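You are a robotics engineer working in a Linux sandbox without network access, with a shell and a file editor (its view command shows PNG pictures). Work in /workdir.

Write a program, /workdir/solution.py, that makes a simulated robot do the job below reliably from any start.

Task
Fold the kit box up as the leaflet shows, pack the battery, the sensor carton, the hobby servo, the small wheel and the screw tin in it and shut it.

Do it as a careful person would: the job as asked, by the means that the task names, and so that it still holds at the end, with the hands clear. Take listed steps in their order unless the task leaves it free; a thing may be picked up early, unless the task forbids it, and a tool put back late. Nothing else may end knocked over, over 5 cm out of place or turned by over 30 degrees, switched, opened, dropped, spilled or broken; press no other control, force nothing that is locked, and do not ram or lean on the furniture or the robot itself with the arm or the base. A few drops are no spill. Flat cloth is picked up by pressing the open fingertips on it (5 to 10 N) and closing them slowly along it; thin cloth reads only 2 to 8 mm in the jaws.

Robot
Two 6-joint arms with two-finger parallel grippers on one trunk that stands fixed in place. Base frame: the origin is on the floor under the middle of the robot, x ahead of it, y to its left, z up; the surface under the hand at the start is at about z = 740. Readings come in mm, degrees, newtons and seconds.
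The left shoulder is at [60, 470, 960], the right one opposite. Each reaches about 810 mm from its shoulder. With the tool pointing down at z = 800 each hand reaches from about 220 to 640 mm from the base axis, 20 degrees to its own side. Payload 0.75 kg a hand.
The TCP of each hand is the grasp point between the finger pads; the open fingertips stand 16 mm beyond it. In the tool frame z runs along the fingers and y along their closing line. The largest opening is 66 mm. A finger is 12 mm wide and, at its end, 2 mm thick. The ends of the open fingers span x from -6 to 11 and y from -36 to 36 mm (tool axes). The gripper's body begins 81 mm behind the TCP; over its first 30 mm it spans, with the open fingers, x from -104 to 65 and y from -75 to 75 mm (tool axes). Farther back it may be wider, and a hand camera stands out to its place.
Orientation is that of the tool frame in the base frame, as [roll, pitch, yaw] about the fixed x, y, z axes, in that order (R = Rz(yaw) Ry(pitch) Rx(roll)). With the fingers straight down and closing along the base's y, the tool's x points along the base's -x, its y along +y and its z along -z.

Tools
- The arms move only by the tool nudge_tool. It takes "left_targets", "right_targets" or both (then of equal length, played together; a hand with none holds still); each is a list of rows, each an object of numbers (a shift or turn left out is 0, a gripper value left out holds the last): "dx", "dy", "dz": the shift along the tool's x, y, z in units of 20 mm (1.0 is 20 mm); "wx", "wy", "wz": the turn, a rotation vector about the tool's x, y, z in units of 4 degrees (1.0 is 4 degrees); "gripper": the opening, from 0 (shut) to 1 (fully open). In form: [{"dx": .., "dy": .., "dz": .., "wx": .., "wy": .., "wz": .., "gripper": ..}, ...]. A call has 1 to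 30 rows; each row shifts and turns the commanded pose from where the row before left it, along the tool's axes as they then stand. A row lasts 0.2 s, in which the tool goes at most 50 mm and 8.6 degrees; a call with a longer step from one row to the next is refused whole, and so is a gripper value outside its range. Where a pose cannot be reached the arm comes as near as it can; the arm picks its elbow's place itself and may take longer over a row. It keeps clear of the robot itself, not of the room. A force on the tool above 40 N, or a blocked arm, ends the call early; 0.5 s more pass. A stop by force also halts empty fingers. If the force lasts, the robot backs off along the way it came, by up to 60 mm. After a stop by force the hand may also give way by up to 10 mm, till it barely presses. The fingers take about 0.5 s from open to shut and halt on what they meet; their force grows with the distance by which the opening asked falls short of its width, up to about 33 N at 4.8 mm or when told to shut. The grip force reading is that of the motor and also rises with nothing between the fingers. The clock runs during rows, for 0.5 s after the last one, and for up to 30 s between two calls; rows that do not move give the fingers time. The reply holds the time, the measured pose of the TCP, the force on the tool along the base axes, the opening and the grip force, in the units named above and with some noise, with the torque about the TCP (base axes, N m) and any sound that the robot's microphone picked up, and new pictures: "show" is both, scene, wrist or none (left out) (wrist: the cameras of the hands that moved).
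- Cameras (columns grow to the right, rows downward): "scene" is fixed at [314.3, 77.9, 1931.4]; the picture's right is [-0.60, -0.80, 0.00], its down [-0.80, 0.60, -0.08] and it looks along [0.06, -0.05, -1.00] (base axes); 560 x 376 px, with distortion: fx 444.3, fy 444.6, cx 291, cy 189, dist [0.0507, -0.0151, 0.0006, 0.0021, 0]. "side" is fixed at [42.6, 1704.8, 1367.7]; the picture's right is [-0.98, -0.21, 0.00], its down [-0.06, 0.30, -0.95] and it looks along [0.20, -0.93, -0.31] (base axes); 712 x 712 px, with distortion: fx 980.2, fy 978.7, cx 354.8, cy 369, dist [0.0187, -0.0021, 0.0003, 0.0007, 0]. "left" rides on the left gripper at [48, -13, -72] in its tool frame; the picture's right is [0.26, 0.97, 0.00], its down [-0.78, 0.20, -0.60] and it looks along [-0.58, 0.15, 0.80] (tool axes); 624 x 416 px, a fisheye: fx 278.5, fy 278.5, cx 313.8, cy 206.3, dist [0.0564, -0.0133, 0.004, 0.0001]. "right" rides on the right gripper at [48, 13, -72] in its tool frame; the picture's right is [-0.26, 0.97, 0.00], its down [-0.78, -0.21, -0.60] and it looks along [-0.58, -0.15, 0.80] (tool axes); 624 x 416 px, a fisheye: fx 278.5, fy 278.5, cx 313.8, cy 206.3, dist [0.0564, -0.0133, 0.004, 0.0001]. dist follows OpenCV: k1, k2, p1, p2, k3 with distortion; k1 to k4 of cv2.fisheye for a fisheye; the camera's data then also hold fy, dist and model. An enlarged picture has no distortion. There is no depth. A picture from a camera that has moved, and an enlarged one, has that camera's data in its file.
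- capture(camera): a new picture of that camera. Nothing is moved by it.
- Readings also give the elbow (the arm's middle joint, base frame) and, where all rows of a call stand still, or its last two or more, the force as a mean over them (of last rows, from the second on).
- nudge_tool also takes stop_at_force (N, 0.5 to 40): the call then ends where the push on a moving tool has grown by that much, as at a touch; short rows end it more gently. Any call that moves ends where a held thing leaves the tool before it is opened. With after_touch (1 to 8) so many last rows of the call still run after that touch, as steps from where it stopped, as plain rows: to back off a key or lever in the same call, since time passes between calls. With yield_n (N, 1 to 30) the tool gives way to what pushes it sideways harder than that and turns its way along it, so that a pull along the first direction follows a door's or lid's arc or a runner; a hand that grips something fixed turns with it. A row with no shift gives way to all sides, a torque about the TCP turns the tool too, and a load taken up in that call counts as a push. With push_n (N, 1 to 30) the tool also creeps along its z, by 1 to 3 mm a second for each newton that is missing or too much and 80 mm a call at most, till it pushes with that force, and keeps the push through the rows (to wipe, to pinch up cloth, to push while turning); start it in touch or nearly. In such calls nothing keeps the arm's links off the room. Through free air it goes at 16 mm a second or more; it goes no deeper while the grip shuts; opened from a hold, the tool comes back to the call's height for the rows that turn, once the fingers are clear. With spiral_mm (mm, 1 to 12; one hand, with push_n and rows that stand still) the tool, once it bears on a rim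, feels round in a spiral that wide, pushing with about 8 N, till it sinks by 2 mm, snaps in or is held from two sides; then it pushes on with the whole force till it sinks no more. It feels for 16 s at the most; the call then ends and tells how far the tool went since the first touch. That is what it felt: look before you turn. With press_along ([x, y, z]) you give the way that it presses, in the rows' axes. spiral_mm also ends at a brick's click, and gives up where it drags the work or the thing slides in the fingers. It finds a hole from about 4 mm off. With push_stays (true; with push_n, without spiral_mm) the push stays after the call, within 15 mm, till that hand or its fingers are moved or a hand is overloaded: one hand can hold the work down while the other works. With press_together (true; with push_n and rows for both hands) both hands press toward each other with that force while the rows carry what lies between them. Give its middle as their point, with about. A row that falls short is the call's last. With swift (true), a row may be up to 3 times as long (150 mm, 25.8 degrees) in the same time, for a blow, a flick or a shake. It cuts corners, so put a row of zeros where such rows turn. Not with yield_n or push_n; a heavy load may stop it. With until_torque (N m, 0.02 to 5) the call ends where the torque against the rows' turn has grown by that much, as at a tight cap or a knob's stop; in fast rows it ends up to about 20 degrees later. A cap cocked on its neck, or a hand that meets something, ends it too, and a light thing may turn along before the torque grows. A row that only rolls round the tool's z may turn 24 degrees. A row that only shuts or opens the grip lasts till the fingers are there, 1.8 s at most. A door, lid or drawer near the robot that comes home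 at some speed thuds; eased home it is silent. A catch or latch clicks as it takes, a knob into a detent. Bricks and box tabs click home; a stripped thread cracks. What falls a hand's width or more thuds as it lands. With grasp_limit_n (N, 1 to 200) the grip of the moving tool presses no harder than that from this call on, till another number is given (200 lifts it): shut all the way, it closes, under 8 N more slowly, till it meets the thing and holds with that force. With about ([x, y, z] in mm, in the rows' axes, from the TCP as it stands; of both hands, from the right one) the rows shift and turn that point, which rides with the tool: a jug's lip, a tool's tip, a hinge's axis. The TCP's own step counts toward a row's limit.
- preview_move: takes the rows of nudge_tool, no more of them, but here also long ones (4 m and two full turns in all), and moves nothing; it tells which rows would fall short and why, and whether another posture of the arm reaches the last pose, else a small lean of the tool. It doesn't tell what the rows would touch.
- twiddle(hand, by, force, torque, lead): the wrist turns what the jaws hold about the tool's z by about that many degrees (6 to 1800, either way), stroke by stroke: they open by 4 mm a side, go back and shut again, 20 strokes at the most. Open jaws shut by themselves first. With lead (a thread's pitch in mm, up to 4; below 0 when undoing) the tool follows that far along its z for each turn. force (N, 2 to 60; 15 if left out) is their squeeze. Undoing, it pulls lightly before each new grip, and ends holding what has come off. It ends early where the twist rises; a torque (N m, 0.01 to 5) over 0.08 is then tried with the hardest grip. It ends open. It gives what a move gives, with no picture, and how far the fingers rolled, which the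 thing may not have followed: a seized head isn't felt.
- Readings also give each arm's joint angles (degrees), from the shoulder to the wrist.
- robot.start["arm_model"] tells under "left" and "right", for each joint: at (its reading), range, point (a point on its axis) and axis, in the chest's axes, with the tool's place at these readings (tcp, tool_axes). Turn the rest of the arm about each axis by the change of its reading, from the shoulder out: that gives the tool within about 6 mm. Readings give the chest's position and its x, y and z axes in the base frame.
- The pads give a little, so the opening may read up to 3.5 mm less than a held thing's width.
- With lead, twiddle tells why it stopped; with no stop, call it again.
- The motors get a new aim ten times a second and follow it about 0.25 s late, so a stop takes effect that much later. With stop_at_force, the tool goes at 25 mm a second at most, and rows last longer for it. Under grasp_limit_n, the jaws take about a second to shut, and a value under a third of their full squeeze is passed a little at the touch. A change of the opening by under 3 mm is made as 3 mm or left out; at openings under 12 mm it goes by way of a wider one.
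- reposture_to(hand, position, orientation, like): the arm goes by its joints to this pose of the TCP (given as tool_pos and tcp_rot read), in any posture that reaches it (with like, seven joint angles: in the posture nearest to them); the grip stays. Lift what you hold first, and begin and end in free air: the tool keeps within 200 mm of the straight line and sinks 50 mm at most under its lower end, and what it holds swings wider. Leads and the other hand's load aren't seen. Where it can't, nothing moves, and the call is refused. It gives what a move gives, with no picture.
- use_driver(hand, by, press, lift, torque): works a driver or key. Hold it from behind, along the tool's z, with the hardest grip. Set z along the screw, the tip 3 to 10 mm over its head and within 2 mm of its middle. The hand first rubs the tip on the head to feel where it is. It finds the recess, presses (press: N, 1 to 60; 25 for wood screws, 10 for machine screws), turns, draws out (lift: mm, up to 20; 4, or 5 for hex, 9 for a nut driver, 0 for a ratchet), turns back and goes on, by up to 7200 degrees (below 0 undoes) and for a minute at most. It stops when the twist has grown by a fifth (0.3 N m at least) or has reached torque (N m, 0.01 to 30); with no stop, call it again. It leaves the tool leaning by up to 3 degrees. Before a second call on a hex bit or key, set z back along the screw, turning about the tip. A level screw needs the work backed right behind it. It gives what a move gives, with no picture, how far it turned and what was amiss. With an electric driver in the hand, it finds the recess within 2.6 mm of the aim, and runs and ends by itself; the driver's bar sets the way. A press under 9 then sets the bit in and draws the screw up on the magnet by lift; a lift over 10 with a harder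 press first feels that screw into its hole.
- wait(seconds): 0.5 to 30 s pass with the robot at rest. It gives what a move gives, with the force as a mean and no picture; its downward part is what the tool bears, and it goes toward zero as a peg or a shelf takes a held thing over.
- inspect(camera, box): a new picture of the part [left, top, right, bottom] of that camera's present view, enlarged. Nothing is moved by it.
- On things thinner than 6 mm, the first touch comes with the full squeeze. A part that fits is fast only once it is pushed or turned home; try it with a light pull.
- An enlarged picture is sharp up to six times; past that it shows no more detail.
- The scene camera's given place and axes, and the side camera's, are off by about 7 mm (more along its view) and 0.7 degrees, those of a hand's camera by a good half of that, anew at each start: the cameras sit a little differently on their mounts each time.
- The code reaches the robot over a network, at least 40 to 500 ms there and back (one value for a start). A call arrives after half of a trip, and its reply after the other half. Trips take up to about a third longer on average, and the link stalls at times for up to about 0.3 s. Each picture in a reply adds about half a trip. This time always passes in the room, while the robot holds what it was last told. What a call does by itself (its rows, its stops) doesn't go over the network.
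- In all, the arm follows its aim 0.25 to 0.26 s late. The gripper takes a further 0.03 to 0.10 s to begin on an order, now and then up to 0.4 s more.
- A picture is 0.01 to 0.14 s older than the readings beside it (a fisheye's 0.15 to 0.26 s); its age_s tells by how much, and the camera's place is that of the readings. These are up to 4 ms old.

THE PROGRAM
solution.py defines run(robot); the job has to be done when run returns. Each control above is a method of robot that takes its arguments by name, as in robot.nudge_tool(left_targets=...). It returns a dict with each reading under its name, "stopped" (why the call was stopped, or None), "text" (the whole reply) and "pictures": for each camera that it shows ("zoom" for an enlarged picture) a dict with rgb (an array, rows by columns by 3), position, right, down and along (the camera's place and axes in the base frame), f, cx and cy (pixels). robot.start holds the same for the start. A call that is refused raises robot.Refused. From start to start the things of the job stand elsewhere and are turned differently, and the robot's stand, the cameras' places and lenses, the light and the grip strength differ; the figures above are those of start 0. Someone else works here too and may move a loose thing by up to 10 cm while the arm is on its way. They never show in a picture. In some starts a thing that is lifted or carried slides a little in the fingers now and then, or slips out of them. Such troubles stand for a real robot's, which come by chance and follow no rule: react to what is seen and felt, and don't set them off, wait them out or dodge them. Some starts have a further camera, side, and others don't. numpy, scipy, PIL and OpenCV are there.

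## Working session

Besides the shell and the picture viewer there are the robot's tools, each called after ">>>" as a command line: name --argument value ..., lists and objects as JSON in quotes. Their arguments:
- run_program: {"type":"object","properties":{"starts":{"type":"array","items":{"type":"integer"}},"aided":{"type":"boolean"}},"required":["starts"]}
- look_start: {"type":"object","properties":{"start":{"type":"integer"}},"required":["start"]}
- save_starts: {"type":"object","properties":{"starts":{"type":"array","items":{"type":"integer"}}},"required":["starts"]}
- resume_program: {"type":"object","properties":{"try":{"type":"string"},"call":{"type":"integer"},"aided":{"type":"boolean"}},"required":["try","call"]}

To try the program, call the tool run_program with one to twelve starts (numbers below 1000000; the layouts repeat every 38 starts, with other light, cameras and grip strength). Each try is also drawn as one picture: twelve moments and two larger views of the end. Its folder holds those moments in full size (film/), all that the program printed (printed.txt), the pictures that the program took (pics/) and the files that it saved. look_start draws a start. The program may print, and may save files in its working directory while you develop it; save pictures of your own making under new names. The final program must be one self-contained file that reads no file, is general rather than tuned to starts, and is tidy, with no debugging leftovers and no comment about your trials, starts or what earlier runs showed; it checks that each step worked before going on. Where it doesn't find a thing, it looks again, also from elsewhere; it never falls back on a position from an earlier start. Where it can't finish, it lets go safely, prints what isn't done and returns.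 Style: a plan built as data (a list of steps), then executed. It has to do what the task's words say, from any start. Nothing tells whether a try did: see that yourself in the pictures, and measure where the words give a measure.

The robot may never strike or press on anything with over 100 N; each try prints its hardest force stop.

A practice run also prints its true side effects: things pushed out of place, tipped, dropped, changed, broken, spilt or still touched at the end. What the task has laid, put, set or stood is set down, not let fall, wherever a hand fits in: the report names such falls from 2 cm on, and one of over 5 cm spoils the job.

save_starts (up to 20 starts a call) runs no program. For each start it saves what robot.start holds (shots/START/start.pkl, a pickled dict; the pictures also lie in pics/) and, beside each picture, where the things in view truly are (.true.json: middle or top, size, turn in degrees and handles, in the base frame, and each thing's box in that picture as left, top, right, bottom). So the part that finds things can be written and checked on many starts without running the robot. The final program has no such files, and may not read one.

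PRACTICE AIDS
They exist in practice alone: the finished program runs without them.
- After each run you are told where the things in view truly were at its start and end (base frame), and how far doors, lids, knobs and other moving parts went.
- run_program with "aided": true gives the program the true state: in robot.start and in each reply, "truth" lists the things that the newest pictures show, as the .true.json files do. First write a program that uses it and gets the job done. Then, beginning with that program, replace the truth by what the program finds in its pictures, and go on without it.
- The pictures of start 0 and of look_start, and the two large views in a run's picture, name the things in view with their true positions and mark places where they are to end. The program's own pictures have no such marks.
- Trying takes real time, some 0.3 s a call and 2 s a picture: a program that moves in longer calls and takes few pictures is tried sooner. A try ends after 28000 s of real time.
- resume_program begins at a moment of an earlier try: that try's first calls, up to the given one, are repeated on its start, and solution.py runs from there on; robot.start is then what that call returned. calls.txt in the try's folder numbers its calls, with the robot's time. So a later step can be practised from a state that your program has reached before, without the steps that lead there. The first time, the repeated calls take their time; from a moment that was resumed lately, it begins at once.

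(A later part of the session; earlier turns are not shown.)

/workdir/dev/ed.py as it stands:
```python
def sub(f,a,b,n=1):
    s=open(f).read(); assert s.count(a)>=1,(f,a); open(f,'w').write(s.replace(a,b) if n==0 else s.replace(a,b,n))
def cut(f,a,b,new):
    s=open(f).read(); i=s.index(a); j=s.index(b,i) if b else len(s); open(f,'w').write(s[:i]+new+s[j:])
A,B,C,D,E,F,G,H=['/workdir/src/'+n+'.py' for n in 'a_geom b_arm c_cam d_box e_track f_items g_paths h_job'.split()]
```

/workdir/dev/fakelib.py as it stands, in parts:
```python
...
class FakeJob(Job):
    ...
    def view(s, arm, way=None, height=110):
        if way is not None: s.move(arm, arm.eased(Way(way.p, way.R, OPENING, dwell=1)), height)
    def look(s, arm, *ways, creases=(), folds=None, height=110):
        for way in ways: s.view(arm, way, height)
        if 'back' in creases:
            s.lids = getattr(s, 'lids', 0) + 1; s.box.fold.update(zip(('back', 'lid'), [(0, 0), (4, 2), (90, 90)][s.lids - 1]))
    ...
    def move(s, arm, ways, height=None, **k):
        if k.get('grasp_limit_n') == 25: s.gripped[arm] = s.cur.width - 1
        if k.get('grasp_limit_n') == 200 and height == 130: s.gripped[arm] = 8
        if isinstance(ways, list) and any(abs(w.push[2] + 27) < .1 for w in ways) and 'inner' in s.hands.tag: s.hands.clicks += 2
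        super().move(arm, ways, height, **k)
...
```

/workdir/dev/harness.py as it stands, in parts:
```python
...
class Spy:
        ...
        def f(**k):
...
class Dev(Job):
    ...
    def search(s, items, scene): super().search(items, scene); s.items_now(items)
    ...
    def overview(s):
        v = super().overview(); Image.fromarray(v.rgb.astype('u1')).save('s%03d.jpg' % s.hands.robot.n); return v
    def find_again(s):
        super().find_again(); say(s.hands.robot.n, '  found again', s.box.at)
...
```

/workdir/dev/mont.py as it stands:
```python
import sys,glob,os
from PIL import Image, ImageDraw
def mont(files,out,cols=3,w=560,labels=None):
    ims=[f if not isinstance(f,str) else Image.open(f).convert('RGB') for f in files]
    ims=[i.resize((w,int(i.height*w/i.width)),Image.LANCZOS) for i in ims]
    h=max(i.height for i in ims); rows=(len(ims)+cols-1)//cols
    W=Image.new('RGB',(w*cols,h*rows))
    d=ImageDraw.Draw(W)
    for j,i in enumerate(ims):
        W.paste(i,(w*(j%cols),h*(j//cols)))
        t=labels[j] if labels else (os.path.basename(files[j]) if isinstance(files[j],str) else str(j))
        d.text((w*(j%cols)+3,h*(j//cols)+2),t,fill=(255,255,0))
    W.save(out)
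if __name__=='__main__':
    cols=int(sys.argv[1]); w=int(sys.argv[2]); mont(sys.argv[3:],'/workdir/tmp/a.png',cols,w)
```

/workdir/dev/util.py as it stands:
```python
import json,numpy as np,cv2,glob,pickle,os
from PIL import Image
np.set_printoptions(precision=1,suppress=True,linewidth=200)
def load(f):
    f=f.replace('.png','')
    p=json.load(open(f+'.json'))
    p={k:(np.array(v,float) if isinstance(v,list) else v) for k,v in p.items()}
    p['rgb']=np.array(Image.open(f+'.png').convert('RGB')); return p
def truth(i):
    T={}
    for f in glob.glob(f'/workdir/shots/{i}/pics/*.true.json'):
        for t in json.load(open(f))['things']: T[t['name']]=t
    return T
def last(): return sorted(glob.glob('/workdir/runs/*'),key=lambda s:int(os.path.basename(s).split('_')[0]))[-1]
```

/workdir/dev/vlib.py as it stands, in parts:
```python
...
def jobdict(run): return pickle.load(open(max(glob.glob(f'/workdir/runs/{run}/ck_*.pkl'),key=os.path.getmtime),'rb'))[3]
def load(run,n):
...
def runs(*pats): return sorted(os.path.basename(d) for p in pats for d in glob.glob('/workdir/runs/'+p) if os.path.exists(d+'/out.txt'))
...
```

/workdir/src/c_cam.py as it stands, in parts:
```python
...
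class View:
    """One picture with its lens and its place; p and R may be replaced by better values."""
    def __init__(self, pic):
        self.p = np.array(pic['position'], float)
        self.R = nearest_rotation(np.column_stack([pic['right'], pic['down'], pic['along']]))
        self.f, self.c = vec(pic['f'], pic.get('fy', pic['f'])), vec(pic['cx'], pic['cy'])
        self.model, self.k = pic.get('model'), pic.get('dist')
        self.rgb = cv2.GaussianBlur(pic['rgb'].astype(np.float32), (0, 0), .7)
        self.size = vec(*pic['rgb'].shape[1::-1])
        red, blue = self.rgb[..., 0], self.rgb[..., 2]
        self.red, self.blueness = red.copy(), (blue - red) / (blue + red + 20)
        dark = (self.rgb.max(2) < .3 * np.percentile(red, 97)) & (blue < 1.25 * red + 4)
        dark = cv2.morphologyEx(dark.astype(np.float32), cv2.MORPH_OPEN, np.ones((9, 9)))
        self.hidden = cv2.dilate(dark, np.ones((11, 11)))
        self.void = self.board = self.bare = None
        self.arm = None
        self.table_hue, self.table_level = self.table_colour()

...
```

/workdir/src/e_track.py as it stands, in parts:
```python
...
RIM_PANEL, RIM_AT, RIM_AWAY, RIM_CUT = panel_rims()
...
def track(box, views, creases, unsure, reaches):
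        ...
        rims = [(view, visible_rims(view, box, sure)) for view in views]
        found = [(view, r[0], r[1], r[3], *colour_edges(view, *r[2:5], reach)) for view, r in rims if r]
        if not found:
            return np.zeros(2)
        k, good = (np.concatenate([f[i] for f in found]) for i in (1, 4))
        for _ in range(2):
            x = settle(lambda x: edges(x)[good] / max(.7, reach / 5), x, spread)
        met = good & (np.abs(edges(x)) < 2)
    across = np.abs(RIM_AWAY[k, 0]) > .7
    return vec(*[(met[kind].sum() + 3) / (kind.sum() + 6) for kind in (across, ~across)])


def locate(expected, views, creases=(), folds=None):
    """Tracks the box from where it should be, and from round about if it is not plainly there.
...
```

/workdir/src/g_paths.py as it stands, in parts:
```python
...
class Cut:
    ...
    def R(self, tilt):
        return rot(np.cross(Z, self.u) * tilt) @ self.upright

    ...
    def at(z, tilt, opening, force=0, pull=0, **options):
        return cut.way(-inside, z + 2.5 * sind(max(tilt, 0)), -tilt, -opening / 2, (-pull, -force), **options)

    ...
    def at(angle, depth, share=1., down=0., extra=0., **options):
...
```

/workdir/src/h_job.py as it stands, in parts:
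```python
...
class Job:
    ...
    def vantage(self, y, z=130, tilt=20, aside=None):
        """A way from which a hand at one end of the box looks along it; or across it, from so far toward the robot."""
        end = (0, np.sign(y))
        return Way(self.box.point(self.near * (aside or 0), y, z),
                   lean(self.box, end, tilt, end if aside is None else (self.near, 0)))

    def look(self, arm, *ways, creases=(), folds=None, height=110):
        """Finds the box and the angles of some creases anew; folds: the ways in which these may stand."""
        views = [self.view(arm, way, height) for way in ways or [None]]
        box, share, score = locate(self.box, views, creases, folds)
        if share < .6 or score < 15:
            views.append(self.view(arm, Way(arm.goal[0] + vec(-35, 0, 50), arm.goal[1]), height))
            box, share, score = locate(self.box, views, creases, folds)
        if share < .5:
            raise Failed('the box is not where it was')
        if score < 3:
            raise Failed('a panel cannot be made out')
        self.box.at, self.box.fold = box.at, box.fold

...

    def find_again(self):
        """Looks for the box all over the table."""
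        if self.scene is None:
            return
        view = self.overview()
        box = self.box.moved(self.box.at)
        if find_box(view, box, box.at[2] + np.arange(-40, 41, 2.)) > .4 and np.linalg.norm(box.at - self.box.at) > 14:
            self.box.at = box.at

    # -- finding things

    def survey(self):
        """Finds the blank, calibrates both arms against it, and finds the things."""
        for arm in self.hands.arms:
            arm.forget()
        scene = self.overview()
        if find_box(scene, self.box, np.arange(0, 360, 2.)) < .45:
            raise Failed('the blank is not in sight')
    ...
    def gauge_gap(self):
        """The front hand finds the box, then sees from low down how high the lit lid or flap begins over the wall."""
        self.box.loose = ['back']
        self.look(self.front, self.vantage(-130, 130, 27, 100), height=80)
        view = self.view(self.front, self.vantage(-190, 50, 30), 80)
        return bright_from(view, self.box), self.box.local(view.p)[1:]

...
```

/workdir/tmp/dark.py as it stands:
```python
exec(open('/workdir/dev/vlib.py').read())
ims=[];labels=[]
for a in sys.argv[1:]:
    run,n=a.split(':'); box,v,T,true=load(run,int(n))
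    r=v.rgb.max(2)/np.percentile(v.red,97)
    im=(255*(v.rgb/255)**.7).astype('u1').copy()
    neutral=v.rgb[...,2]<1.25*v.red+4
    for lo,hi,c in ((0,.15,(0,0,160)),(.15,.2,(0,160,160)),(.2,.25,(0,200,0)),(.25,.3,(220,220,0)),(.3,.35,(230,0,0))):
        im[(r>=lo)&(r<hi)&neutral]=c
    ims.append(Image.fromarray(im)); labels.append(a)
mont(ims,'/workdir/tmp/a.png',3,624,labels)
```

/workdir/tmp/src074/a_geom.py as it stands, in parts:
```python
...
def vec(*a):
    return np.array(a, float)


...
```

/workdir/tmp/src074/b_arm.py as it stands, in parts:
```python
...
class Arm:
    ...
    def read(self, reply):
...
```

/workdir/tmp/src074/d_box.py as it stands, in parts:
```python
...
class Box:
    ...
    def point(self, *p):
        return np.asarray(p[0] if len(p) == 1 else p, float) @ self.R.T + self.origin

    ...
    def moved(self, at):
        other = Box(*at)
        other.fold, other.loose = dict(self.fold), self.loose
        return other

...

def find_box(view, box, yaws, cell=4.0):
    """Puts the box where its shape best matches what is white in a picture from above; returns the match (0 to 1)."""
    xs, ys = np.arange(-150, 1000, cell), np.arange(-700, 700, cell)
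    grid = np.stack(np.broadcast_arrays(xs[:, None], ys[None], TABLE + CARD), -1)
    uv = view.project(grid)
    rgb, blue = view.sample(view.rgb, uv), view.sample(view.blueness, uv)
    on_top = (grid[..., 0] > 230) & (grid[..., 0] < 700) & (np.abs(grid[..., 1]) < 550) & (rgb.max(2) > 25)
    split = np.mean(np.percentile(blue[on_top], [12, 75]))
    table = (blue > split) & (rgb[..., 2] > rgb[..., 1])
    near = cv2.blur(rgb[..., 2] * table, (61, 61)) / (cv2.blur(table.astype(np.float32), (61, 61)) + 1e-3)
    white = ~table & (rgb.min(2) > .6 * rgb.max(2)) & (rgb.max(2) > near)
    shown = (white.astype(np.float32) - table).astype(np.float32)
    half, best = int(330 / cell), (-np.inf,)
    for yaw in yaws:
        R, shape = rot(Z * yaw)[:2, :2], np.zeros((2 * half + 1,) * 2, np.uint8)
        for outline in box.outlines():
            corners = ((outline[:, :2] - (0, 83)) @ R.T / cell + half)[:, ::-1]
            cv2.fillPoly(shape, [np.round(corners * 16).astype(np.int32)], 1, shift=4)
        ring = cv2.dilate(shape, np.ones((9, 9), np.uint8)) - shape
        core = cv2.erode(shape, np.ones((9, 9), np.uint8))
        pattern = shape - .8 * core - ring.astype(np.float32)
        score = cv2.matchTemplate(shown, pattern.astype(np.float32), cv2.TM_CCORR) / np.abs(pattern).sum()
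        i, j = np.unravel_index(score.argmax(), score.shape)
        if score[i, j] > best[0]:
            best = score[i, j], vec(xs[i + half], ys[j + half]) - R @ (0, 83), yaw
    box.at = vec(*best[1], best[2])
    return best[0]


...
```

View /workdir/tmp/a.png

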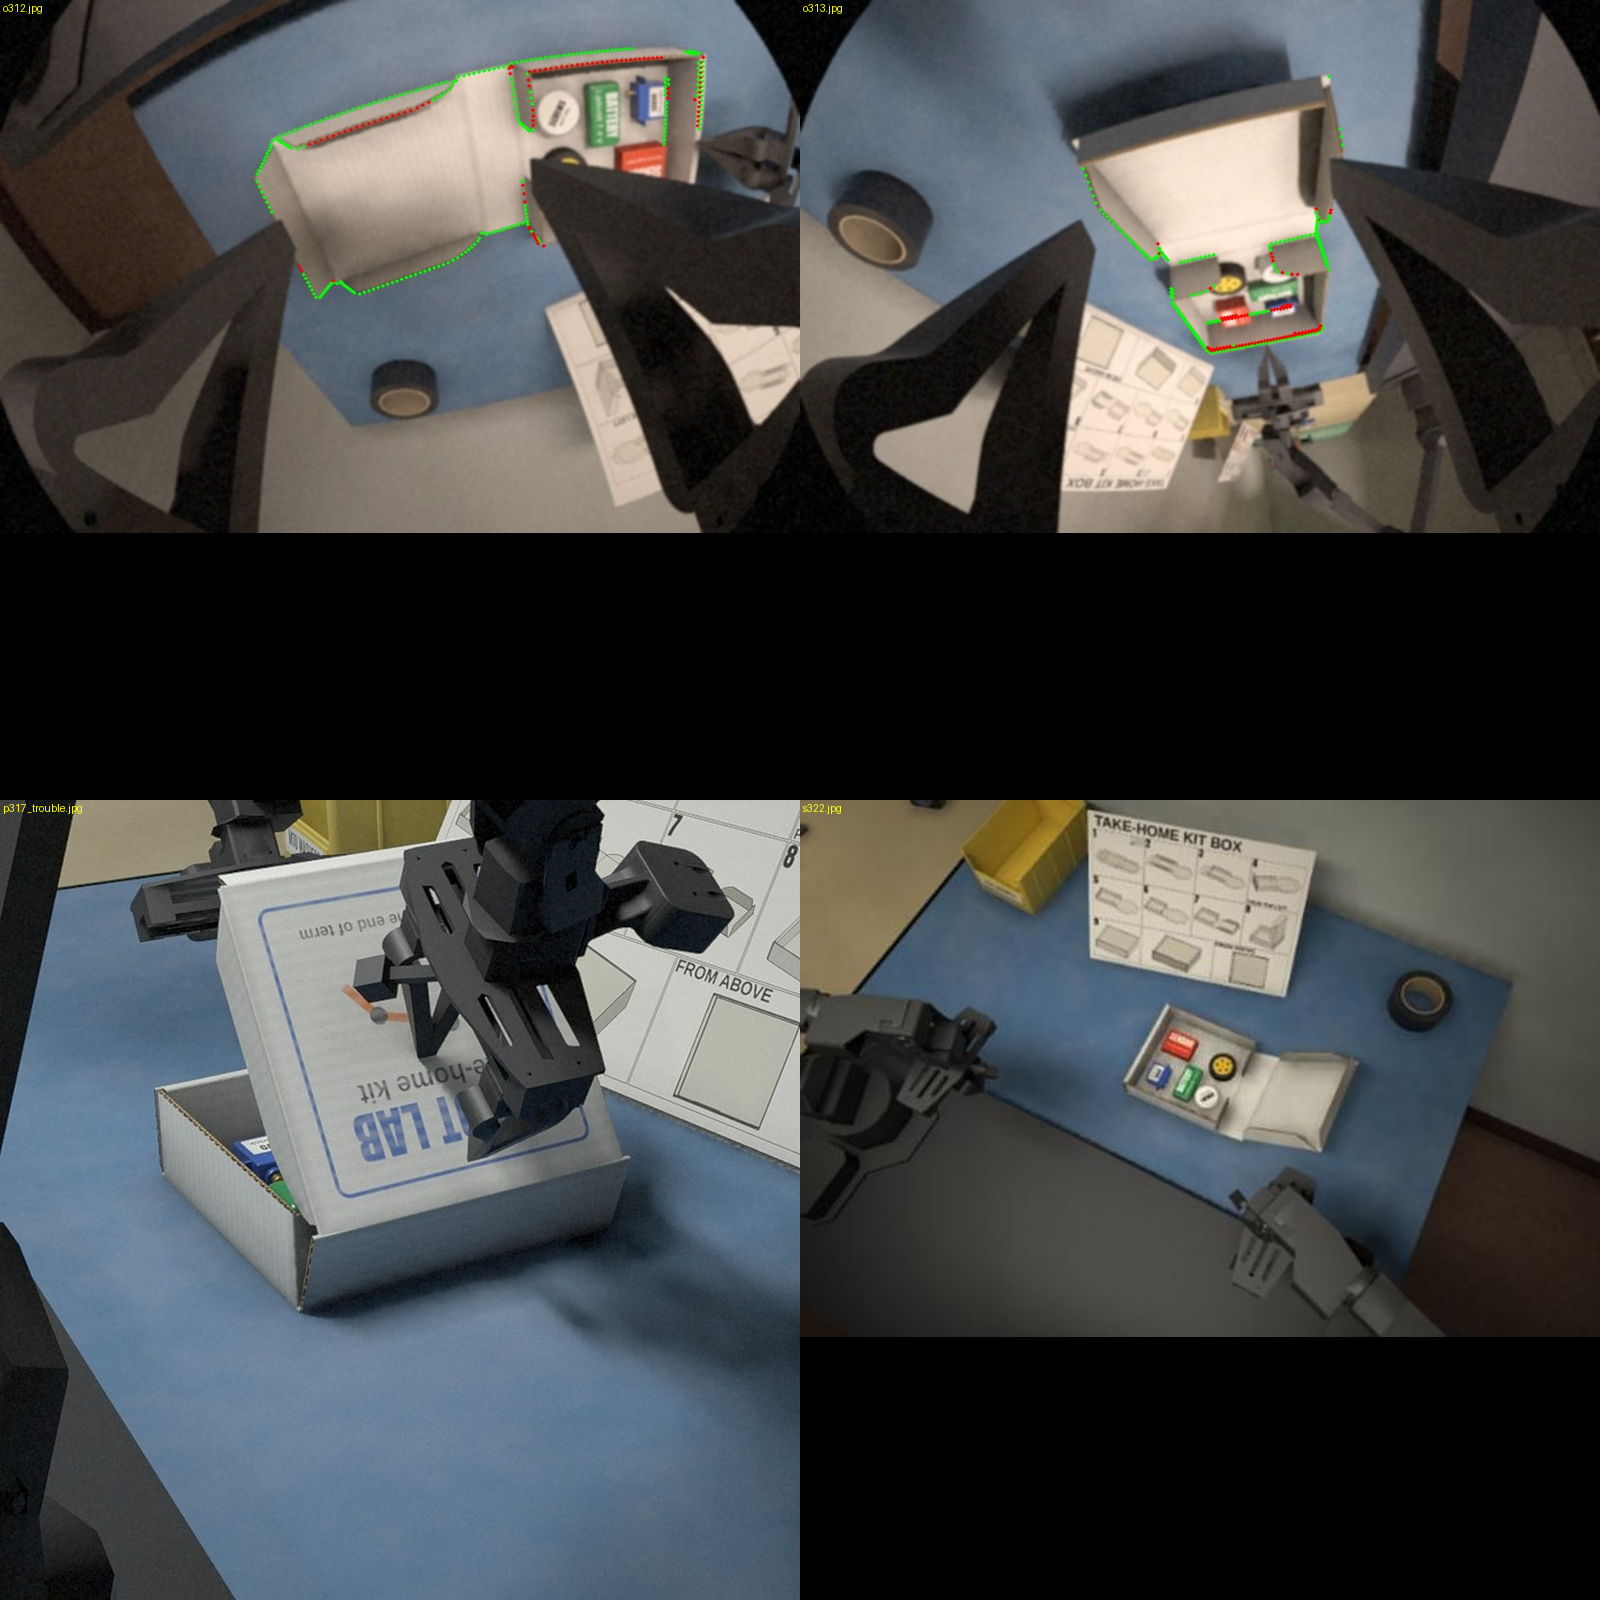

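```bash
cd /workdir && OMP_NUM_THREADS=1 python3 tmp/dark.py 076_start8:56 074_start2:83 076_start6:83 076_start12:81 076_start40:83 076_start51:114 && echo ok
```

```text
ok
```

View /workdir/tmp/a.png

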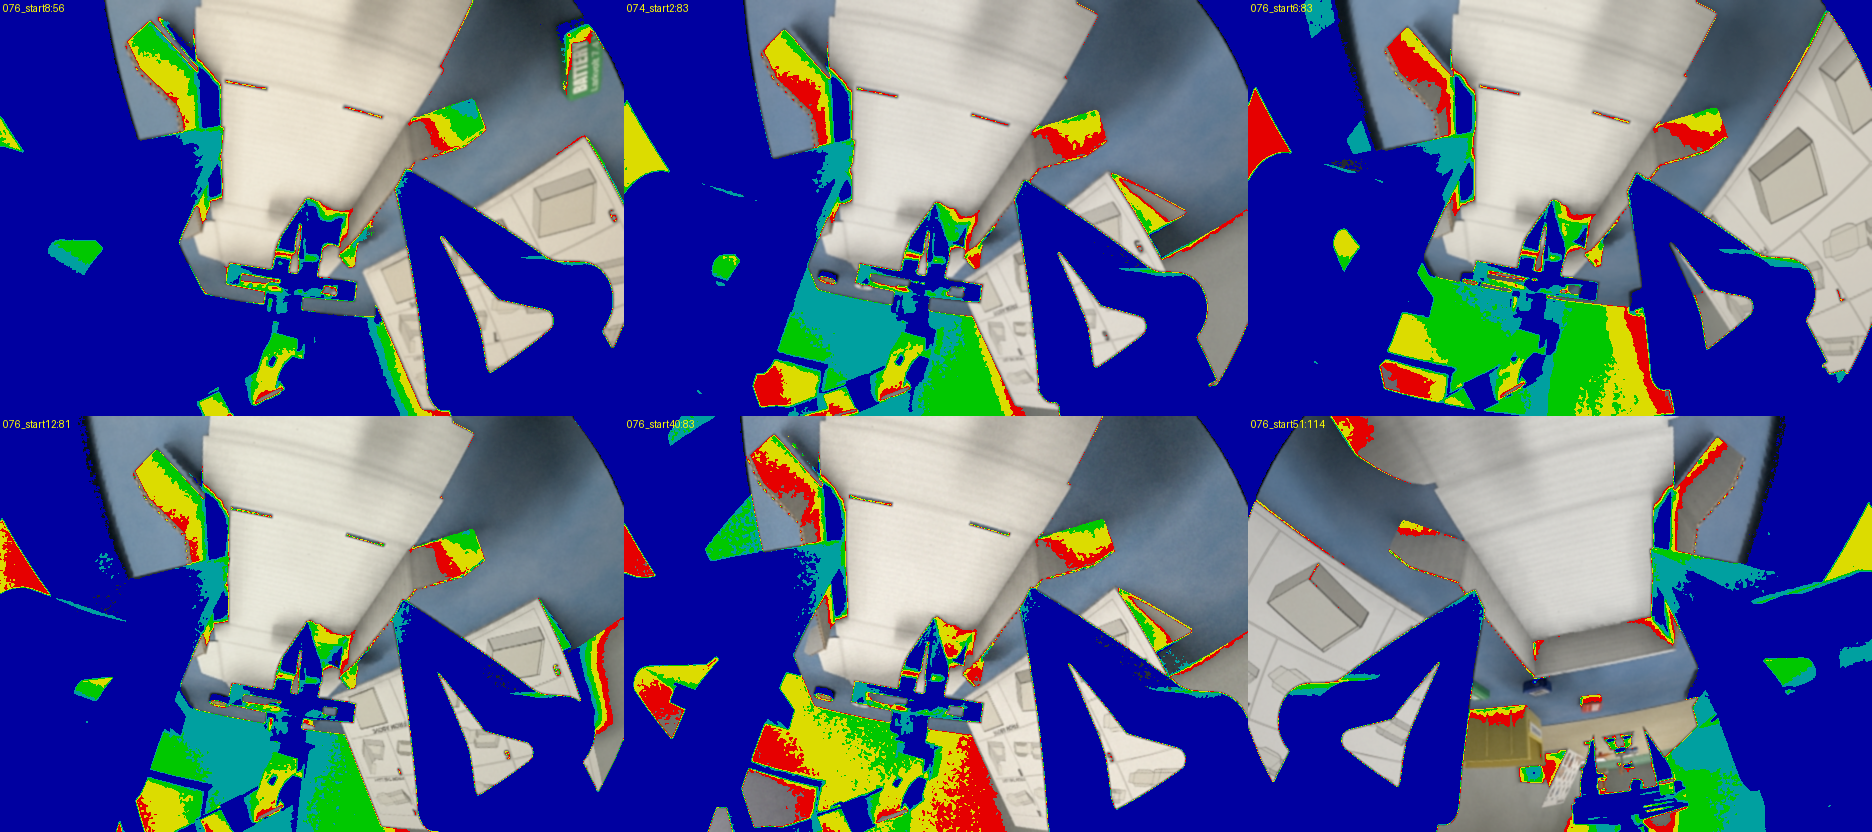

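```bash
cd /workdir && export OMP_NUM_THREADS=1; cp -r src tmp/src076; python3 dev/regress.py '076_*' | head -40; sed -i 's/self.rgb.max(2) < .3 \* np.percentile(red, 97)/self.rgb.max(2) < .18 * np.percentile(red, 97)/' src/c_cam.py; python3 dev/regress.py '076_*' | head -40
```

```text
758 looks 118 s; mean share 0.833 share<.65: 26 angle err median 0.7, >4: 6, >7: 2 of 348
076_start10 [267, 268] 0.80/1 s189 back=103(nan) lid=77(94) [ 7.3 -2.2 -0.5] 0.6s
076_start12 [51, 52] 0.91/1 s30 Ls=94(94) Lfe=-47(-41) Lbe=-40(-41) [ 1.4  2.7 -0. ] 0.3s
076_start12 [81, 82] 0.88/1 s6 Rfe=-49(-41) Rs=96(94) [0.9 3.2 0.1] 0.3s
076_start12 [332, 333] 0.78/1 s184 back=101(nan) lid=79(94) [0.4 2.7 0.3] 0.6s
076_start14 [298, 299] 0.74/1 s208 back=101(nan) lid=78(94) [ 2.9 -4.6  0.3] 0.5s
076_start4 [274, 275] 0.79/1 s188 back=101(nan) lid=78(94) [-0.2 -2.2 -0. ] 0.5s
076_start40 [287, 288] 0.75/1 s205 back=102(nan) lid=78(94) [ 2.1 -5.8 -1. ] 0.6s
076_start43 [267, 268] 0.77/1 s174 back=100(nan) lid=79(94) [-0.9 -2.4  0.5] 0.6s
076_start45 [299, 300] 0.81/1 s203 back=100(nan) lid=79(94) [ 4.1 -2.3 -0.7] 0.6s
076_start47 [278, 279] 0.77/1 s205 back=101(nan) lid=78(94) [5.9 2.3 0.4] 0.6s
076_start49 [72, 73] 0.92/1 s130 Rs=94(94) Rfe=-47(-39) Rbe=-39(-39) [ 1.  -4.4 -0.4] 0.3s
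076_start49 [96, 97] 0.90/1 s124 front=2(0) inner=7(14) [ 0.5 -3.7  0. ] 0.6s
076_start51 [293, 294] 0.76/1 s200 back=101(nan) lid=78(94) [-1.6 -0.4 -0. ] 0.5s
076_start6 [213, 214] 0.91/1 s60 flap=21(14) [5.7 0.6 1.2] 0.3s
076_start6 [323, 324] 0.08/9 sinf  [251.  248.5  12.3] 0.7s
076_start6 [329, 330] 0.10/9 sinf  [252.5 248.5  12.1] 0.7s
076_start6 [335, 336] 0.09/9 sinf  [252.  248.1  12. ] 0.8s
076_start8 [56, 57] 0.91/1 s4 Rfe=97(-40) Rs=95(94) [-4.   3.5 -0.3] 0.3s
076_start8 [260, 261] 0.33/9 sinf  [-3.1 -5.1  0.1] 0.7s
076_start8 [284, 285] 0.50/9 sinf  [-5.3 -4.4  2.8] 0.7s
076_start8 [292, 293] 0.41/9 sinf  [-4.6 -6.2 -0. ] 0.7s
076_start8 [299, 300] 0.38/9 sinf  [-4.  -3.3  0.5] 0.7s
758 looks 132 s; mean share 0.809 share<.65: 45 angle err median 0.7, >4: 3, >7: 0 of 348
076_start10 [267, 268] 0.80/1 s189 back=103(nan) lid=77(94) [ 7.3 -2.2 -0.5] 0.5s
076_start12 [332, 333] 0.79/1 s184 back=101(nan) lid=79(94) [0.3 2.6 0.3] 0.6s
076_start14 [298, 299] 0.74/1 s208 back=101(nan) lid=78(94) [ 2.9 -4.6  0.3] 0.6s
076_start4 [68, 69] 0.89/1 s115 Rs=95(94) Rfe=-49(-40) Rbe=-40(-40) [-1.1 -0.3 -0.1] 0.3s
076_start4 [274, 275] 0.79/1 s188 back=101(nan) lid=78(94) [-0.2 -2.2 -0. ] 0.6s
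076_start40 [287, 288] 0.75/1 s205 back=102(nan) lid=78(94) [ 2.1 -5.9 -1. ] 0.6s
076_start45 [299, 300] 0.81/1 s203 back=100(nan) lid=79(94) [ 4.1 -2.3 -0.7] 0.5s
076_start47 [278, 279] 0.77/1 s204 back=101(nan) lid=78(94) [5.9 2.3 0.4] 0.5s
076_start49 [72, 73] 0.91/1 s132 Rs=94(94) Rfe=-47(-39) Rbe=-39(-39) [ 1.  -4.5 -0.4] 0.3s
076_start51 [293, 294] 0.76/1 s200 back=101(nan) lid=78(94) [-1.6 -0.4 -0. ] 0.6s
076_start6 [285] 0.52/9 sinf  [5.9 0.7 0.9] 0.5s
076_start6 [323, 324] 0.08/9 sinf  [252.9 249.   12.3] 0.8s
076_start6 [329, 330] 0.10/9 sinf  [253.  248.7  12.1] 0.8s
076_start6 [335, 336] 0.10/9 sinf  [253.7 248.7  12. ] 0.8s
076_start8 [240] 0.56/9 sinf  [-4.2  3.2  0.2] 0.5s
076_start8 [250] 0.56/9 sinf  [-4.5  3.   0.3] 0.5s
076_start8 [260, 261] 0.47/9 sinf  [-3.1  1.2  0.1] 0.8s
076_start8 [292, 293] 0.28/9 sinf  [-7.   2.2  0.7] 0.8s
076_start8 [299, 300] 0.27/9 sinf  [-7.2  2.3  0.7] 0.8s
```

```bash
cd /workdir && export OMP_NUM_THREADS=1; python3 dev/regress.py 076_start6:285 076_start8:240 076_start8:56 && echo ok
```

```text
076_start6 [285] 0.52/9 sinf  [5.9 0.7 0.9] 0.5s
076_start8 [240] 0.56/9 sinf  [-4.2  3.2  0.2] 0.5s
076_start8 [56, 57] 0.89/1 s54 Rfe=-41(-40) Rs=94(94) [-4.   3.  -0.1] 0.3s
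ok
```

View /workdir/tmp/a.png

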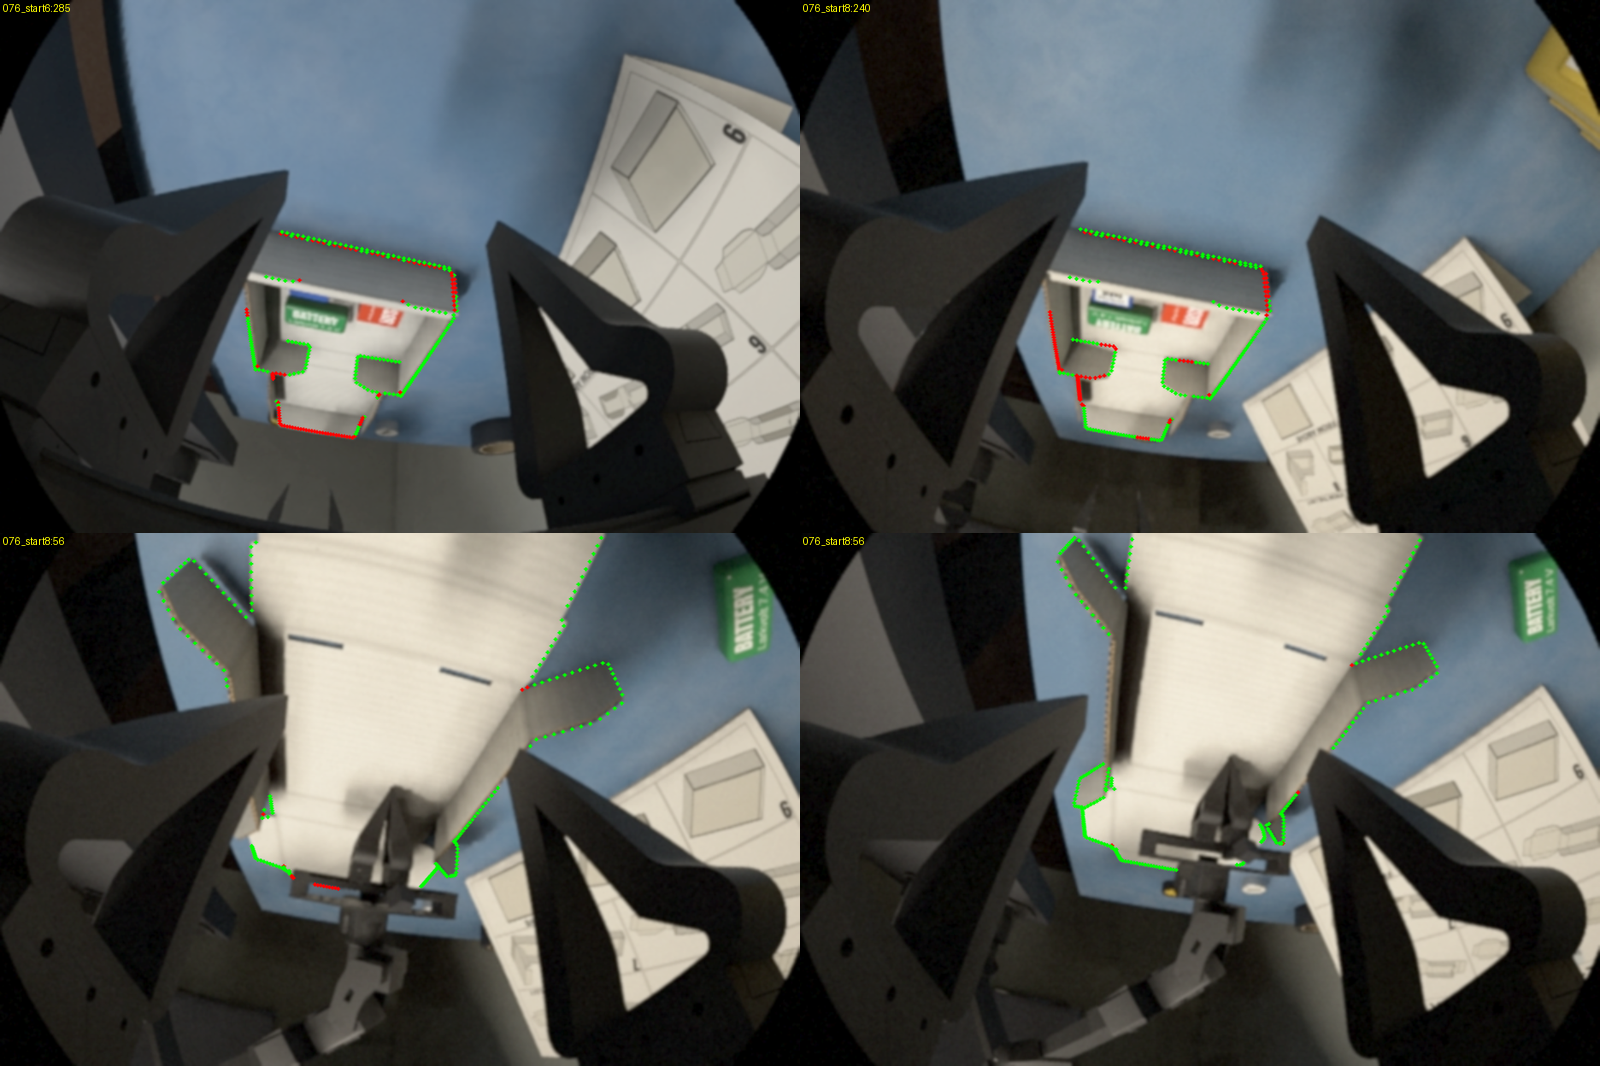

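```bash
cd /workdir && export OMP_NUM_THREADS=1; python3 - <<'E'
exec(open('/workdir/dev/ed.py').read())
sub(E,"""    across = np.abs(RIM_AWAY[k, 0]) > .7
    return vec(*[(met[kind].sum() + 3) / (kind.sum() + 6) for kind in (across, ~across)])""",
"""    across = np.abs(RIM_AWAY[k, 0]) > .7
    length = np.concatenate([np.linalg.norm(np.diff(r[2], axis=0, prepend=0), axis=1) for _, r in rims if r]).clip(0, 5) / 5
    return vec(*[(length[met & kind].sum() + 3) / (length[kind].sum() + 6) for kind in (across, ~across)])""")
E
python3 dev/regress.py '076_*' | grep -v back=1| head -40; OFF=40 python3 dev/regress.py '076_start4*' | head -12
```

```text
758 looks 129 s; mean share 0.796 share<.65: 45 angle err median 0.7, >4: 3, >7: 0 of 348
076_start4 [68, 69] 0.86/1 s115 Rs=95(94) Rfe=-49(-40) Rbe=-40(-40) [-1.1 -0.3 -0.1] 0.3s
076_start49 [72, 73] 0.87/1 s132 Rs=94(94) Rfe=-47(-39) Rbe=-39(-39) [ 1.  -4.5 -0.4] 0.3s
076_start6 [323, 324] 0.08/9 sinf  [252.9 249.   12.3] 0.7s
076_start6 [329, 330] 0.09/9 sinf  [253.  248.7  12.1] 0.7s
076_start6 [335, 336] 0.10/9 sinf  [253.7 248.7  12. ] 0.8s
076_start8 [260, 261] 0.46/9 sinf  [-3.1  1.2  0.1] 0.8s
076_start8 [268] 0.55/9 sinf  [-3.1  2.   0.2] 0.4s
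076_start8 [292, 293] 0.30/9 sinf  [-7.   2.2  0.7] 0.8s
076_start8 [299, 300] 0.29/9 sinf  [-7.2  2.3  0.7] 0.8s
367 looks 352 s; mean share 0.800 share<.65: 18 angle err median 0.7, >4: 3, >7: 2 of 172
right [  0   0   0   2  34 135 146  46   0] wrong [1 0 1 1 0 0 0 0 0] 1
```

```bash
cd /workdir && export OMP_NUM_THREADS=1; ONLY='[LR][fb]e' ALL=1 python3 dev/regress.py '076_*' '074_*' '073_*' > tmp/ears.txt; head -1 tmp/ears.txt; python3 - <<'E'
import re,collections
d=collections.defaultdict(list)
for l in open('/workdir/tmp/ears.txt'):
    m=re.search(r's(-?\d+) (\w+)=(-?\d+)\((-?\d+|nan)\)',l)
    if m: d[m[2][1:],int(m[3])>40].append(int(m[1]))
for k,v in d.items(): print(k,sorted(v))
E
ONLY='Ls|Rs|[LR]w|flap|front|back' ALL=1 python3 dev/regress.py '076_*' > tmp/oth.txt; python3 - <<'E'
import re,collections
d=collections.defaultdict(list)
for l in open('/workdir/tmp/oth.txt'):
    m=re.search(r's(-?\d+) (\w+)=(-?\d+)\((-?\d+|nan)\)',l)
    if m: d[m[2],int(m[3])>40].append(int(m[1]))
for k,v in d.items(): print(k,sorted(v)[:8])
E
```

```text
183 looks 27 s; mean share 0.766 share<.65: 7 angle err median 1.2, >4: 2, >7: 0 of 140
('fe', False) [24, 25, 26, 26, 26, 28, 28, 28, 28, 28, 28, 28, 28, 28, 28, 28, 28, 28, 28, 28, 28, 28, 28, 28, 28, 28, 28, 28, 28, 29, 29, 29, 29, 29, 29, 29, 46, 51, 54, 54, 54, 54, 55, 55, 55, 55, 56, 56, 56, 56]
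('fe', True) [24, 25, 28, 28, 28, 28, 28, 28, 28, 28, 28, 29, 29, 29, 29, 29, 29, 30, 30, 30, 30, 30, 30, 30, 30, 30, 30, 30, 30, 32, 32, 32, 32, 32, 32, 32, 32, 32, 32, 32, 33, 33, 33, 63, 64]
('be', False) [26, 26, 26, 27, 28, 28, 28, 28, 28, 28, 28, 28, 28, 28, 28, 28, 28, 28, 28, 28, 28, 28, 28, 28, 29, 29, 29, 29, 29, 29, 29, 29, 29, 29, 29, 29, 29, 29, 29, 29, 52, 54, 55, 55]
('be', True) [27, 28, 28, 28, 30, 30, 30, 30, 30, 31, 31, 31, 31, 31, 31, 32, 32, 32, 32, 32, 32, 33, 33, 33, 33, 33, 33, 33, 33, 33, 33, 33, 33, 33, 33, 33, 33, 33, 33, 34, 34, 34, 34, 66]
('Ls', False) [53, 54, 54, 56, 56, 60, 62, 62]
('Ls', True) [92, 102, 106, 106, 106, 110, 111, 111]
('Rs', False) [54, 54, 56, 57, 58, 58, 58, 58]
('Rs', True) [115, 117, 118, 122, 122, 124, 126, 128]
('front', False) [64, 108, 111, 120, 122, 122, 122, 124]
('front', True) [58, 62, 62, 67, 67, 68, 68, 68]
('Rw', False) [58, 59, 60, 60, 60, 60, 60, 60]
('Rw', True) [68, 70, 70, 71, 71, 71, 71, 79]
('Lw', False) [40, 42, 48, 50, 58, 59, 60, 61]
('Lw', True) [42, 43, 44, 47, 48, 58, 61, 61]
('flap', False) [48, 50, 60, 62, 62, 70, 78, 80]
('flap', True) [49, 51, 56, 56, 58, 58, 58, 60]
('back', False) [215, 216, 218, 224, 226, 226, 227, 230]
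('back', True) [178, 184, 188, 189, 200, 203, 204, 205]
```

```bash
cd /workdir && python3 - <<'E'
exec(open('/workdir/dev/ed.py').read())
sub(H,"if share < .6 or score < 15:","if share < .6 or score < 18:")
sub(H,"if score < 3:","if score < 10:")
sub(D,'''def find_box(view, box, yaws, cell=4.0):
    """Puts the box where its shape best matches what is white in a picture from above; returns the match (0 to 1)."""
    xs, ys = np.arange(-150, 1000, cell), np.arange(-700, 700, cell)''','''def find_box(view, box, yaws, within=np.inf, cell=4.0):
    """Puts the box where its shape best matches what is white in a picture from above; returns the match (0 to 1)."""
    xs, ys = np.arange(-150, 1000, cell), np.arange(-700, 700, cell)''')
sub(D,"""    half, best = int(330 / cell), (-np.inf,)
""","""    half, best = int(330 / cell), (-np.inf,)
    allowed = np.linalg.norm(grid[half:-half, half:-half] - box.point(0, 83, 0), axis=-1) < within
""")
sub(D,"cv2.TM_CCORR) / np.abs(pattern).sum()","cv2.TM_CCORR) * allowed / np.abs(pattern).sum()")
E
cat > tmp/again.py <<'E'
exec(open('/workdir/dev/vlib.py').read())
for run in runs('07[3-9]_*','08*'):
    L=[json.loads(l) for l in open(f'/workdir/runs/{run}/log.jsonl')]
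    for l in open(f'/workdir/runs/{run}/out.txt'):
        if 'found again' not in l: continue
        n=int(l.split()[0]); 
        vs=[int(f[-7:-4]) for f in glob.glob(f'/workdir/runs/{run}/v*.pkl')]; vs=[v for v in vs if v<n]
        if not vs or not os.path.exists(f'/workdir/runs/{run}/s{n:03d}.jpg'): continue
        box,_,T,true=load(run,max(vs)); d=pickle.load(open(f'/workdir/runs/{run}/fixed.pkl','rb'))['scene'][1]
        J=jobdict(run); p,R=J['scene']
        v=View(dict(position=p,right=R[:,0],down=R[:,1],along=R[:,2],f=d['f'][0],fy=d['f'][1],cx=d['c'][0],cy=d['c'][1],model=d['model'],dist=d['k'],rgb=np.array(Image.open(f'/workdir/runs/{run}/s{n:03d}.jpg'))))
        t,=[t for r in L if r['n']==n for t in r['truth'] if t['name']=='kit box']; t=np.r_[t['centre'][:2],t['yaw']]
        out=[]
        for w in (np.inf,140):
            b=box.moved(t+(30,-40,5)); s=find_box(v,b,t[2]+np.arange(-40,41,2.),w); e=b.at-t; out.append('%.2f %s'%(s,e))
        print(run,n,*out,box.loose)
E
OMP_NUM_THREADS=1 python3 tmp/again.py
```

```text
073_start1 217 0.61 [-2.7  2.9 -2. ] 0.61 [-2.7  2.9 -2. ] []
073_start1 224 0.61 [-2.7  2.9 -2. ] 0.61 [-2.7  2.9 -2. ] []
073_start1 231 0.60 [-2.7  2.9 -2. ] 0.60 [-2.7  2.9 -2. ] []
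073_start25 106 0.73 [ 4.6 -0.   0. ] 0.73 [ 4.6 -0.   0. ] ['front']
073_start25 113 0.81 [ 4.6 -0.   0. ] 0.81 [ 4.6 -0.   0. ] ['front']
073_start25 124 0.82 [1.6 1.  0. ] 0.82 [1.6 1.  0. ] ['front']
073_start27 233 0.21 [10.7 -5.1  4. ] 0.21 [10.7 -5.1  4. ] []
073_start27 243 0.53 [ 4.3 -6.5  0. ] 0.53 [ 4.3 -6.5  0. ] []
073_start27 260 0.62 [ 39.4 -19.8   0. ] 0.62 [ 39.4 -19.8   0. ] []
074_start1 290 0.45 [-12.7   1.9  -2. ] 0.45 [-12.7   1.9  -2. ] []
074_start1 314 0.44 [-10.   1.   0.] 0.44 [-10.   1.   0.] []
074_start2 89 0.80 [ 0.7 -5.1  0. ] 0.80 [ 0.7 -5.1  0. ] [('front ear', 1)]
074_start2 95 0.80 [ 0.7 -5.1  0. ] 0.80 [ 0.7 -5.1  0. ] [('front ear', 1)]
074_start2 101 0.80 [ 0.7 -5.1  0. ] 0.80 [ 0.7 -5.1  0. ] [('front ear', 1)]
074_start25 263 0.50 [  12.2 -168.2   -2. ] 0.50 [  12.2 -168.2   -2. ] []
076_start12 161 0.83 [2. 0. 0.] 0.83 [2. 0. 0.] [('wing', 1)]
076_start12 247 0.71 [ 1.9 -3.1  0. ] 0.71 [ 1.9 -3.1  0. ] []
076_start12 269 0.71 [ 1.9 -3.1  0. ] 0.71 [ 1.9 -3.1  0. ] []
076_start40 112 0.82 [ 1.2 -4.2  0. ] 0.82 [ 1.2 -4.2  0. ] ['front']
076_start47 230 0.65 [7.4 4.  0. ] 0.65 [7.4 4.  0. ] []
076_start47 241 0.65 [7.4 4.  0. ] 0.65 [7.4 4.  0. ] []
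076_start49 213 0.67 [  1.4 -16.    0. ] 0.67 [  1.4 -16.    0. ] []
076_start49 241 0.64 [  1.4 -20.    0. ] 0.64 [  1.4 -20.    0. ] []
076_start49 250 0.65 [1.4 4.  0. ] 0.65 [1.4 4.  0. ] []
076_start49 259 0.64 [1.4 4.  0. ] 0.64 [1.4 4.  0. ] []
076_start6 275 0.64 [ 6.4 -5.   2. ] 0.64 [ 6.4 -5.   2. ] []
076_start6 322 0.57 [240.9 269.5  12. ] 0.43 [ 4.3 23.5  4. ] ['back']
076_start6 328 0.56 [240.9 257.5  12. ] 0.45 [ 2.6 22.7  8. ] ['back']
076_start6 334 0.56 [240.9 257.5  12. ] 0.45 [ 4.3 23.5  4. ] ['back']
076_start8 203 0.71 [ 6.8 -5.2 -2. ] 0.71 [ 6.8 -5.2 -2. ] []
076_start8 220 0.71 [ 6.8 -5.2 -2. ] 0.71 [ 6.8 -5.2 -2. ] []
076_start8 266 0.68 [ 6.8 -5.2 -2. ] 0.68 [ 6.8 -5.2 -2. ] ['back']
076_start8 290 0.51 [ 8. -3.  2.] 0.51 [ 8. -3.  2.] ['back']
076_start8 297 0.51 [ 8. -3.  2.] 0.51 [ 8. -3.  2.] ['back']
```

```bash
cd /workdir && python3 - <<'E'
exec(open('/workdir/dev/ed.py').read())
sub(D,"shown = (white.astype(np.float32) - table).astype(np.float32)","shown = np.float32(np.where(table, -1, white | np.isfinite(within)))")
E
OMP_NUM_THREADS=1 python3 tmp/again.py | awk '{print}' | sed -E 's/ [0-9.]+ \[[^]]*\]//' 
```

```text
073_start1 217 0.74 [-2.7  2.9 -2. ] []
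073_start1 224 0.74 [-2.7  2.9 -2. ] []
073_start1 231 0.73 [-2.7  2.9 -2. ] []
073_start25 106 0.75 [ 4.6 -0.   0. ] ['front']
073_start25 113 0.83 [ 4.6 -0.   0. ] ['front']
073_start25 124 0.84 [1.6 1.  0. ] ['front']
073_start27 233 0.29 [ -6.5  26.6 -40. ] []
073_start27 243 0.68 [ 7.  -5.5 -2. ] []
073_start27 260 0.68 [ 8.9 -5.3 -2. ] []
074_start1 290 0.54 [-19.6  -2.    0. ] []
074_start1 314 0.52 [ 0.9 -3.1 -2. ] []
074_start2 89 0.78 [ 0.7 -5.1  0. ] [('front ear', 1)]
074_start2 95 0.78 [ 0.7 -5.1  0. ] [('front ear', 1)]
074_start2 101 0.78 [ 0.7 -5.1  0. ] [('front ear', 1)]
074_start25 263 0.58 [  12.2 -168.2   -2. ] []
076_start12 161 0.83 [2. 0. 0.] [('wing', 1)]
076_start12 247 0.68 [-1.  1.  2.] []
076_start12 269 0.70 [1.9 0.9 0. ] []
076_start40 112 0.82 [ 1.2 -4.2  0. ] ['front']
076_start47 230 0.67 [7.4 4.  0. ] []
076_start47 241 0.67 [7.4 4.  0. ] []
076_start49 213 0.73 [1.4 4.  0. ] []
076_start49 241 0.74 [1.4 4.  0. ] []
076_start49 250 0.74 [1.4 4.  0. ] []
076_start49 259 0.74 [1.4 4.  0. ] []
076_start6 275 0.65 [ 6.4 -5.   2. ] []
076_start6 322 0.49 [ 4.3 19.5  4. ] ['back']
076_start6 328 0.52 [ 2.6 22.7  8. ] ['back']
076_start6 334 0.52 [ 7.2 19.8  2. ] ['back']
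076_start8 203 0.69 [-4.1 -1.1  0. ] []
076_start8 220 0.69 [-4.1 -1.1  0. ] []
076_start8 266 0.68 [-7. -1.  2.] ['back']
076_start8 290 0.53 [ 0. -3.  2.] ['back']
076_start8 297 0.54 [ 0. -3.  2.] ['back']
```

```bash
cd /workdir && python3 - <<'E'
exec(open('/workdir/dev/ed.py').read())
cut(H,"    def find_again(self):","    # -- finding things",'''    def find_again(self):
        """Looks for the box with the scene camera; a hand's camera chooses between that place and the last one."""
        if self.scene is None:
            return
        moved = self.box.moved(self.box.at)
        find_box(self.overview(), moved, moved.at[2] + np.arange(-40, 41, 2.), 150)
        if np.linalg.norm(moved.at - self.box.at) > 14:
            views = [self.view(self.front, self.vantage(-150, 220))]
            self.box.at = max((locate(box, views) for box in (self.box, moved)), key=lambda found: found[1])[0].at

''')
sub(H,"""        box.loose = ['back']
        self.look(self.front, self.vantage(-150))
""","""        box.loose = ['back']
        self.move(self.rear, self.vantage(200, 280, 0, 100), 280)
        self.look(self.front, self.vantage(-150))
""")
sub(D,"""    \"\"\"Puts the box where its shape best matches what is white in a picture from above; returns the match (0 to 1).\"\"\"""",
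"""    \"\"\"Puts the box where its shape best matches what is white in a picture from above; returns the match (0 to 1).

    Within a distance of its last place, all that is not table counts as card, since walls lie in shade.\"\"\"""")
E
python3 - <<'E'
import sys; sys.path.insert(0,'/workdir/dev')
import util,pickle
for i in range(38):
    T=util.truth(i); s=pickle.load(open(f'/workdir/shots/{i}/start.pkl','rb'))
    print(i,s['chest position'],[(k,T[k]['centre'][:2]) for k in ('battery','sensor carton','hobby servo','small wheel','screw tin') if k in T and T[k]['centre'][0]<275])
E
grep -rn "preview_move" dev/*.py tmp/*.py | head -5
```

```text
0 [0.1, 0.0, 960.2] []
1 [0.0, 0.1, 960.0] []
2 [0.1, 0.1, 959.9] []
3 [0.0, 0.0, 959.9] []
4 [-0.0, -0.0, 960.0] []
5 [0.1, -0.1, 960.1] []
6 [-0.1, 0.1, 959.8] [('battery', [252.0, 477.0]), ('small wheel', [272.0, -225.0])]
7 [0.1, 0.1, 959.9] [('battery', [258.0, 368.0])]
8 [0.0, -0.2, 959.9] []
9 [-0.0, -0.0, 960.1] []
10 [-0.1, -0.1, 959.8] []
11 [0.1, -0.0, 960.1] [('hobby servo', [224.0, 496.0]), ('small wheel', [270.0, -242.0])]
12 [0.1, 0.1, 960.1] [('hobby servo', [237.0, 262.0])]
13 [0.0, 0.0, 959.9] [('small wheel', [241.0, -423.0])]
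14 [0.0, 0.0, 960.0] []
15 [-0.1, 0.0, 959.9] [('small wheel', [255.0, -309.0])]
16 [-0.1, -0.1, 959.9] []
17 [0.0, 0.1, 960.0] []
18 [-0.0, -0.0, 960.0] [('screw tin', [250.0, -398.0])]
19 [-0.0, 0.0, 960.2] []
20 [0.2, -0.0, 959.9] []
21 [0.1, 0.0, 960.1] [('screw tin', [259.0, -491.0])]
22 [0.0, -0.2, 960.0] []
23 [0.0, -0.1, 960.0] [('hobby servo', [249.0, 221.0]), ('screw tin', [252.0, -434.0])]
24 [-0.0, -0.0, 960.0] []
25 [-0.1, 0.1, 960.0] []
26 [-0.0, 0.1, 960.2] []
27 [-0.1, 0.1, 959.9] []
28 [-0.1, 0.0, 960.0] []
29 [0.2, -0.0, 959.9] []
30 [0.0, 0.0, 960.0] []
31 [0.0, -0.1, 960.0] [('hobby servo', [264.0, 382.0])]
32 [-0.1, -0.1, 960.0] [('hobby servo', [245.0, 517.0])]
33 [-0.0, 0.1, 960.0] []
34 [0.2, -0.1, 960.0] []
35 [-0.1, -0.3, 959.9] []
36 [0.1, -0.1, 960.1] [('hobby servo', [244.0, 313.0])]
37 [0.0, -0.1, 960.0] [('battery', [263.0, 417.0]), ('hobby servo', [245.0, 219.0])]
dev/e3.py:17:    r=b.call('preview_move',left_targets=[{'dz':-2}]); say(r['text'])
dev/x4.py:22:            r = robot.preview_move(left_targets=rows)
```

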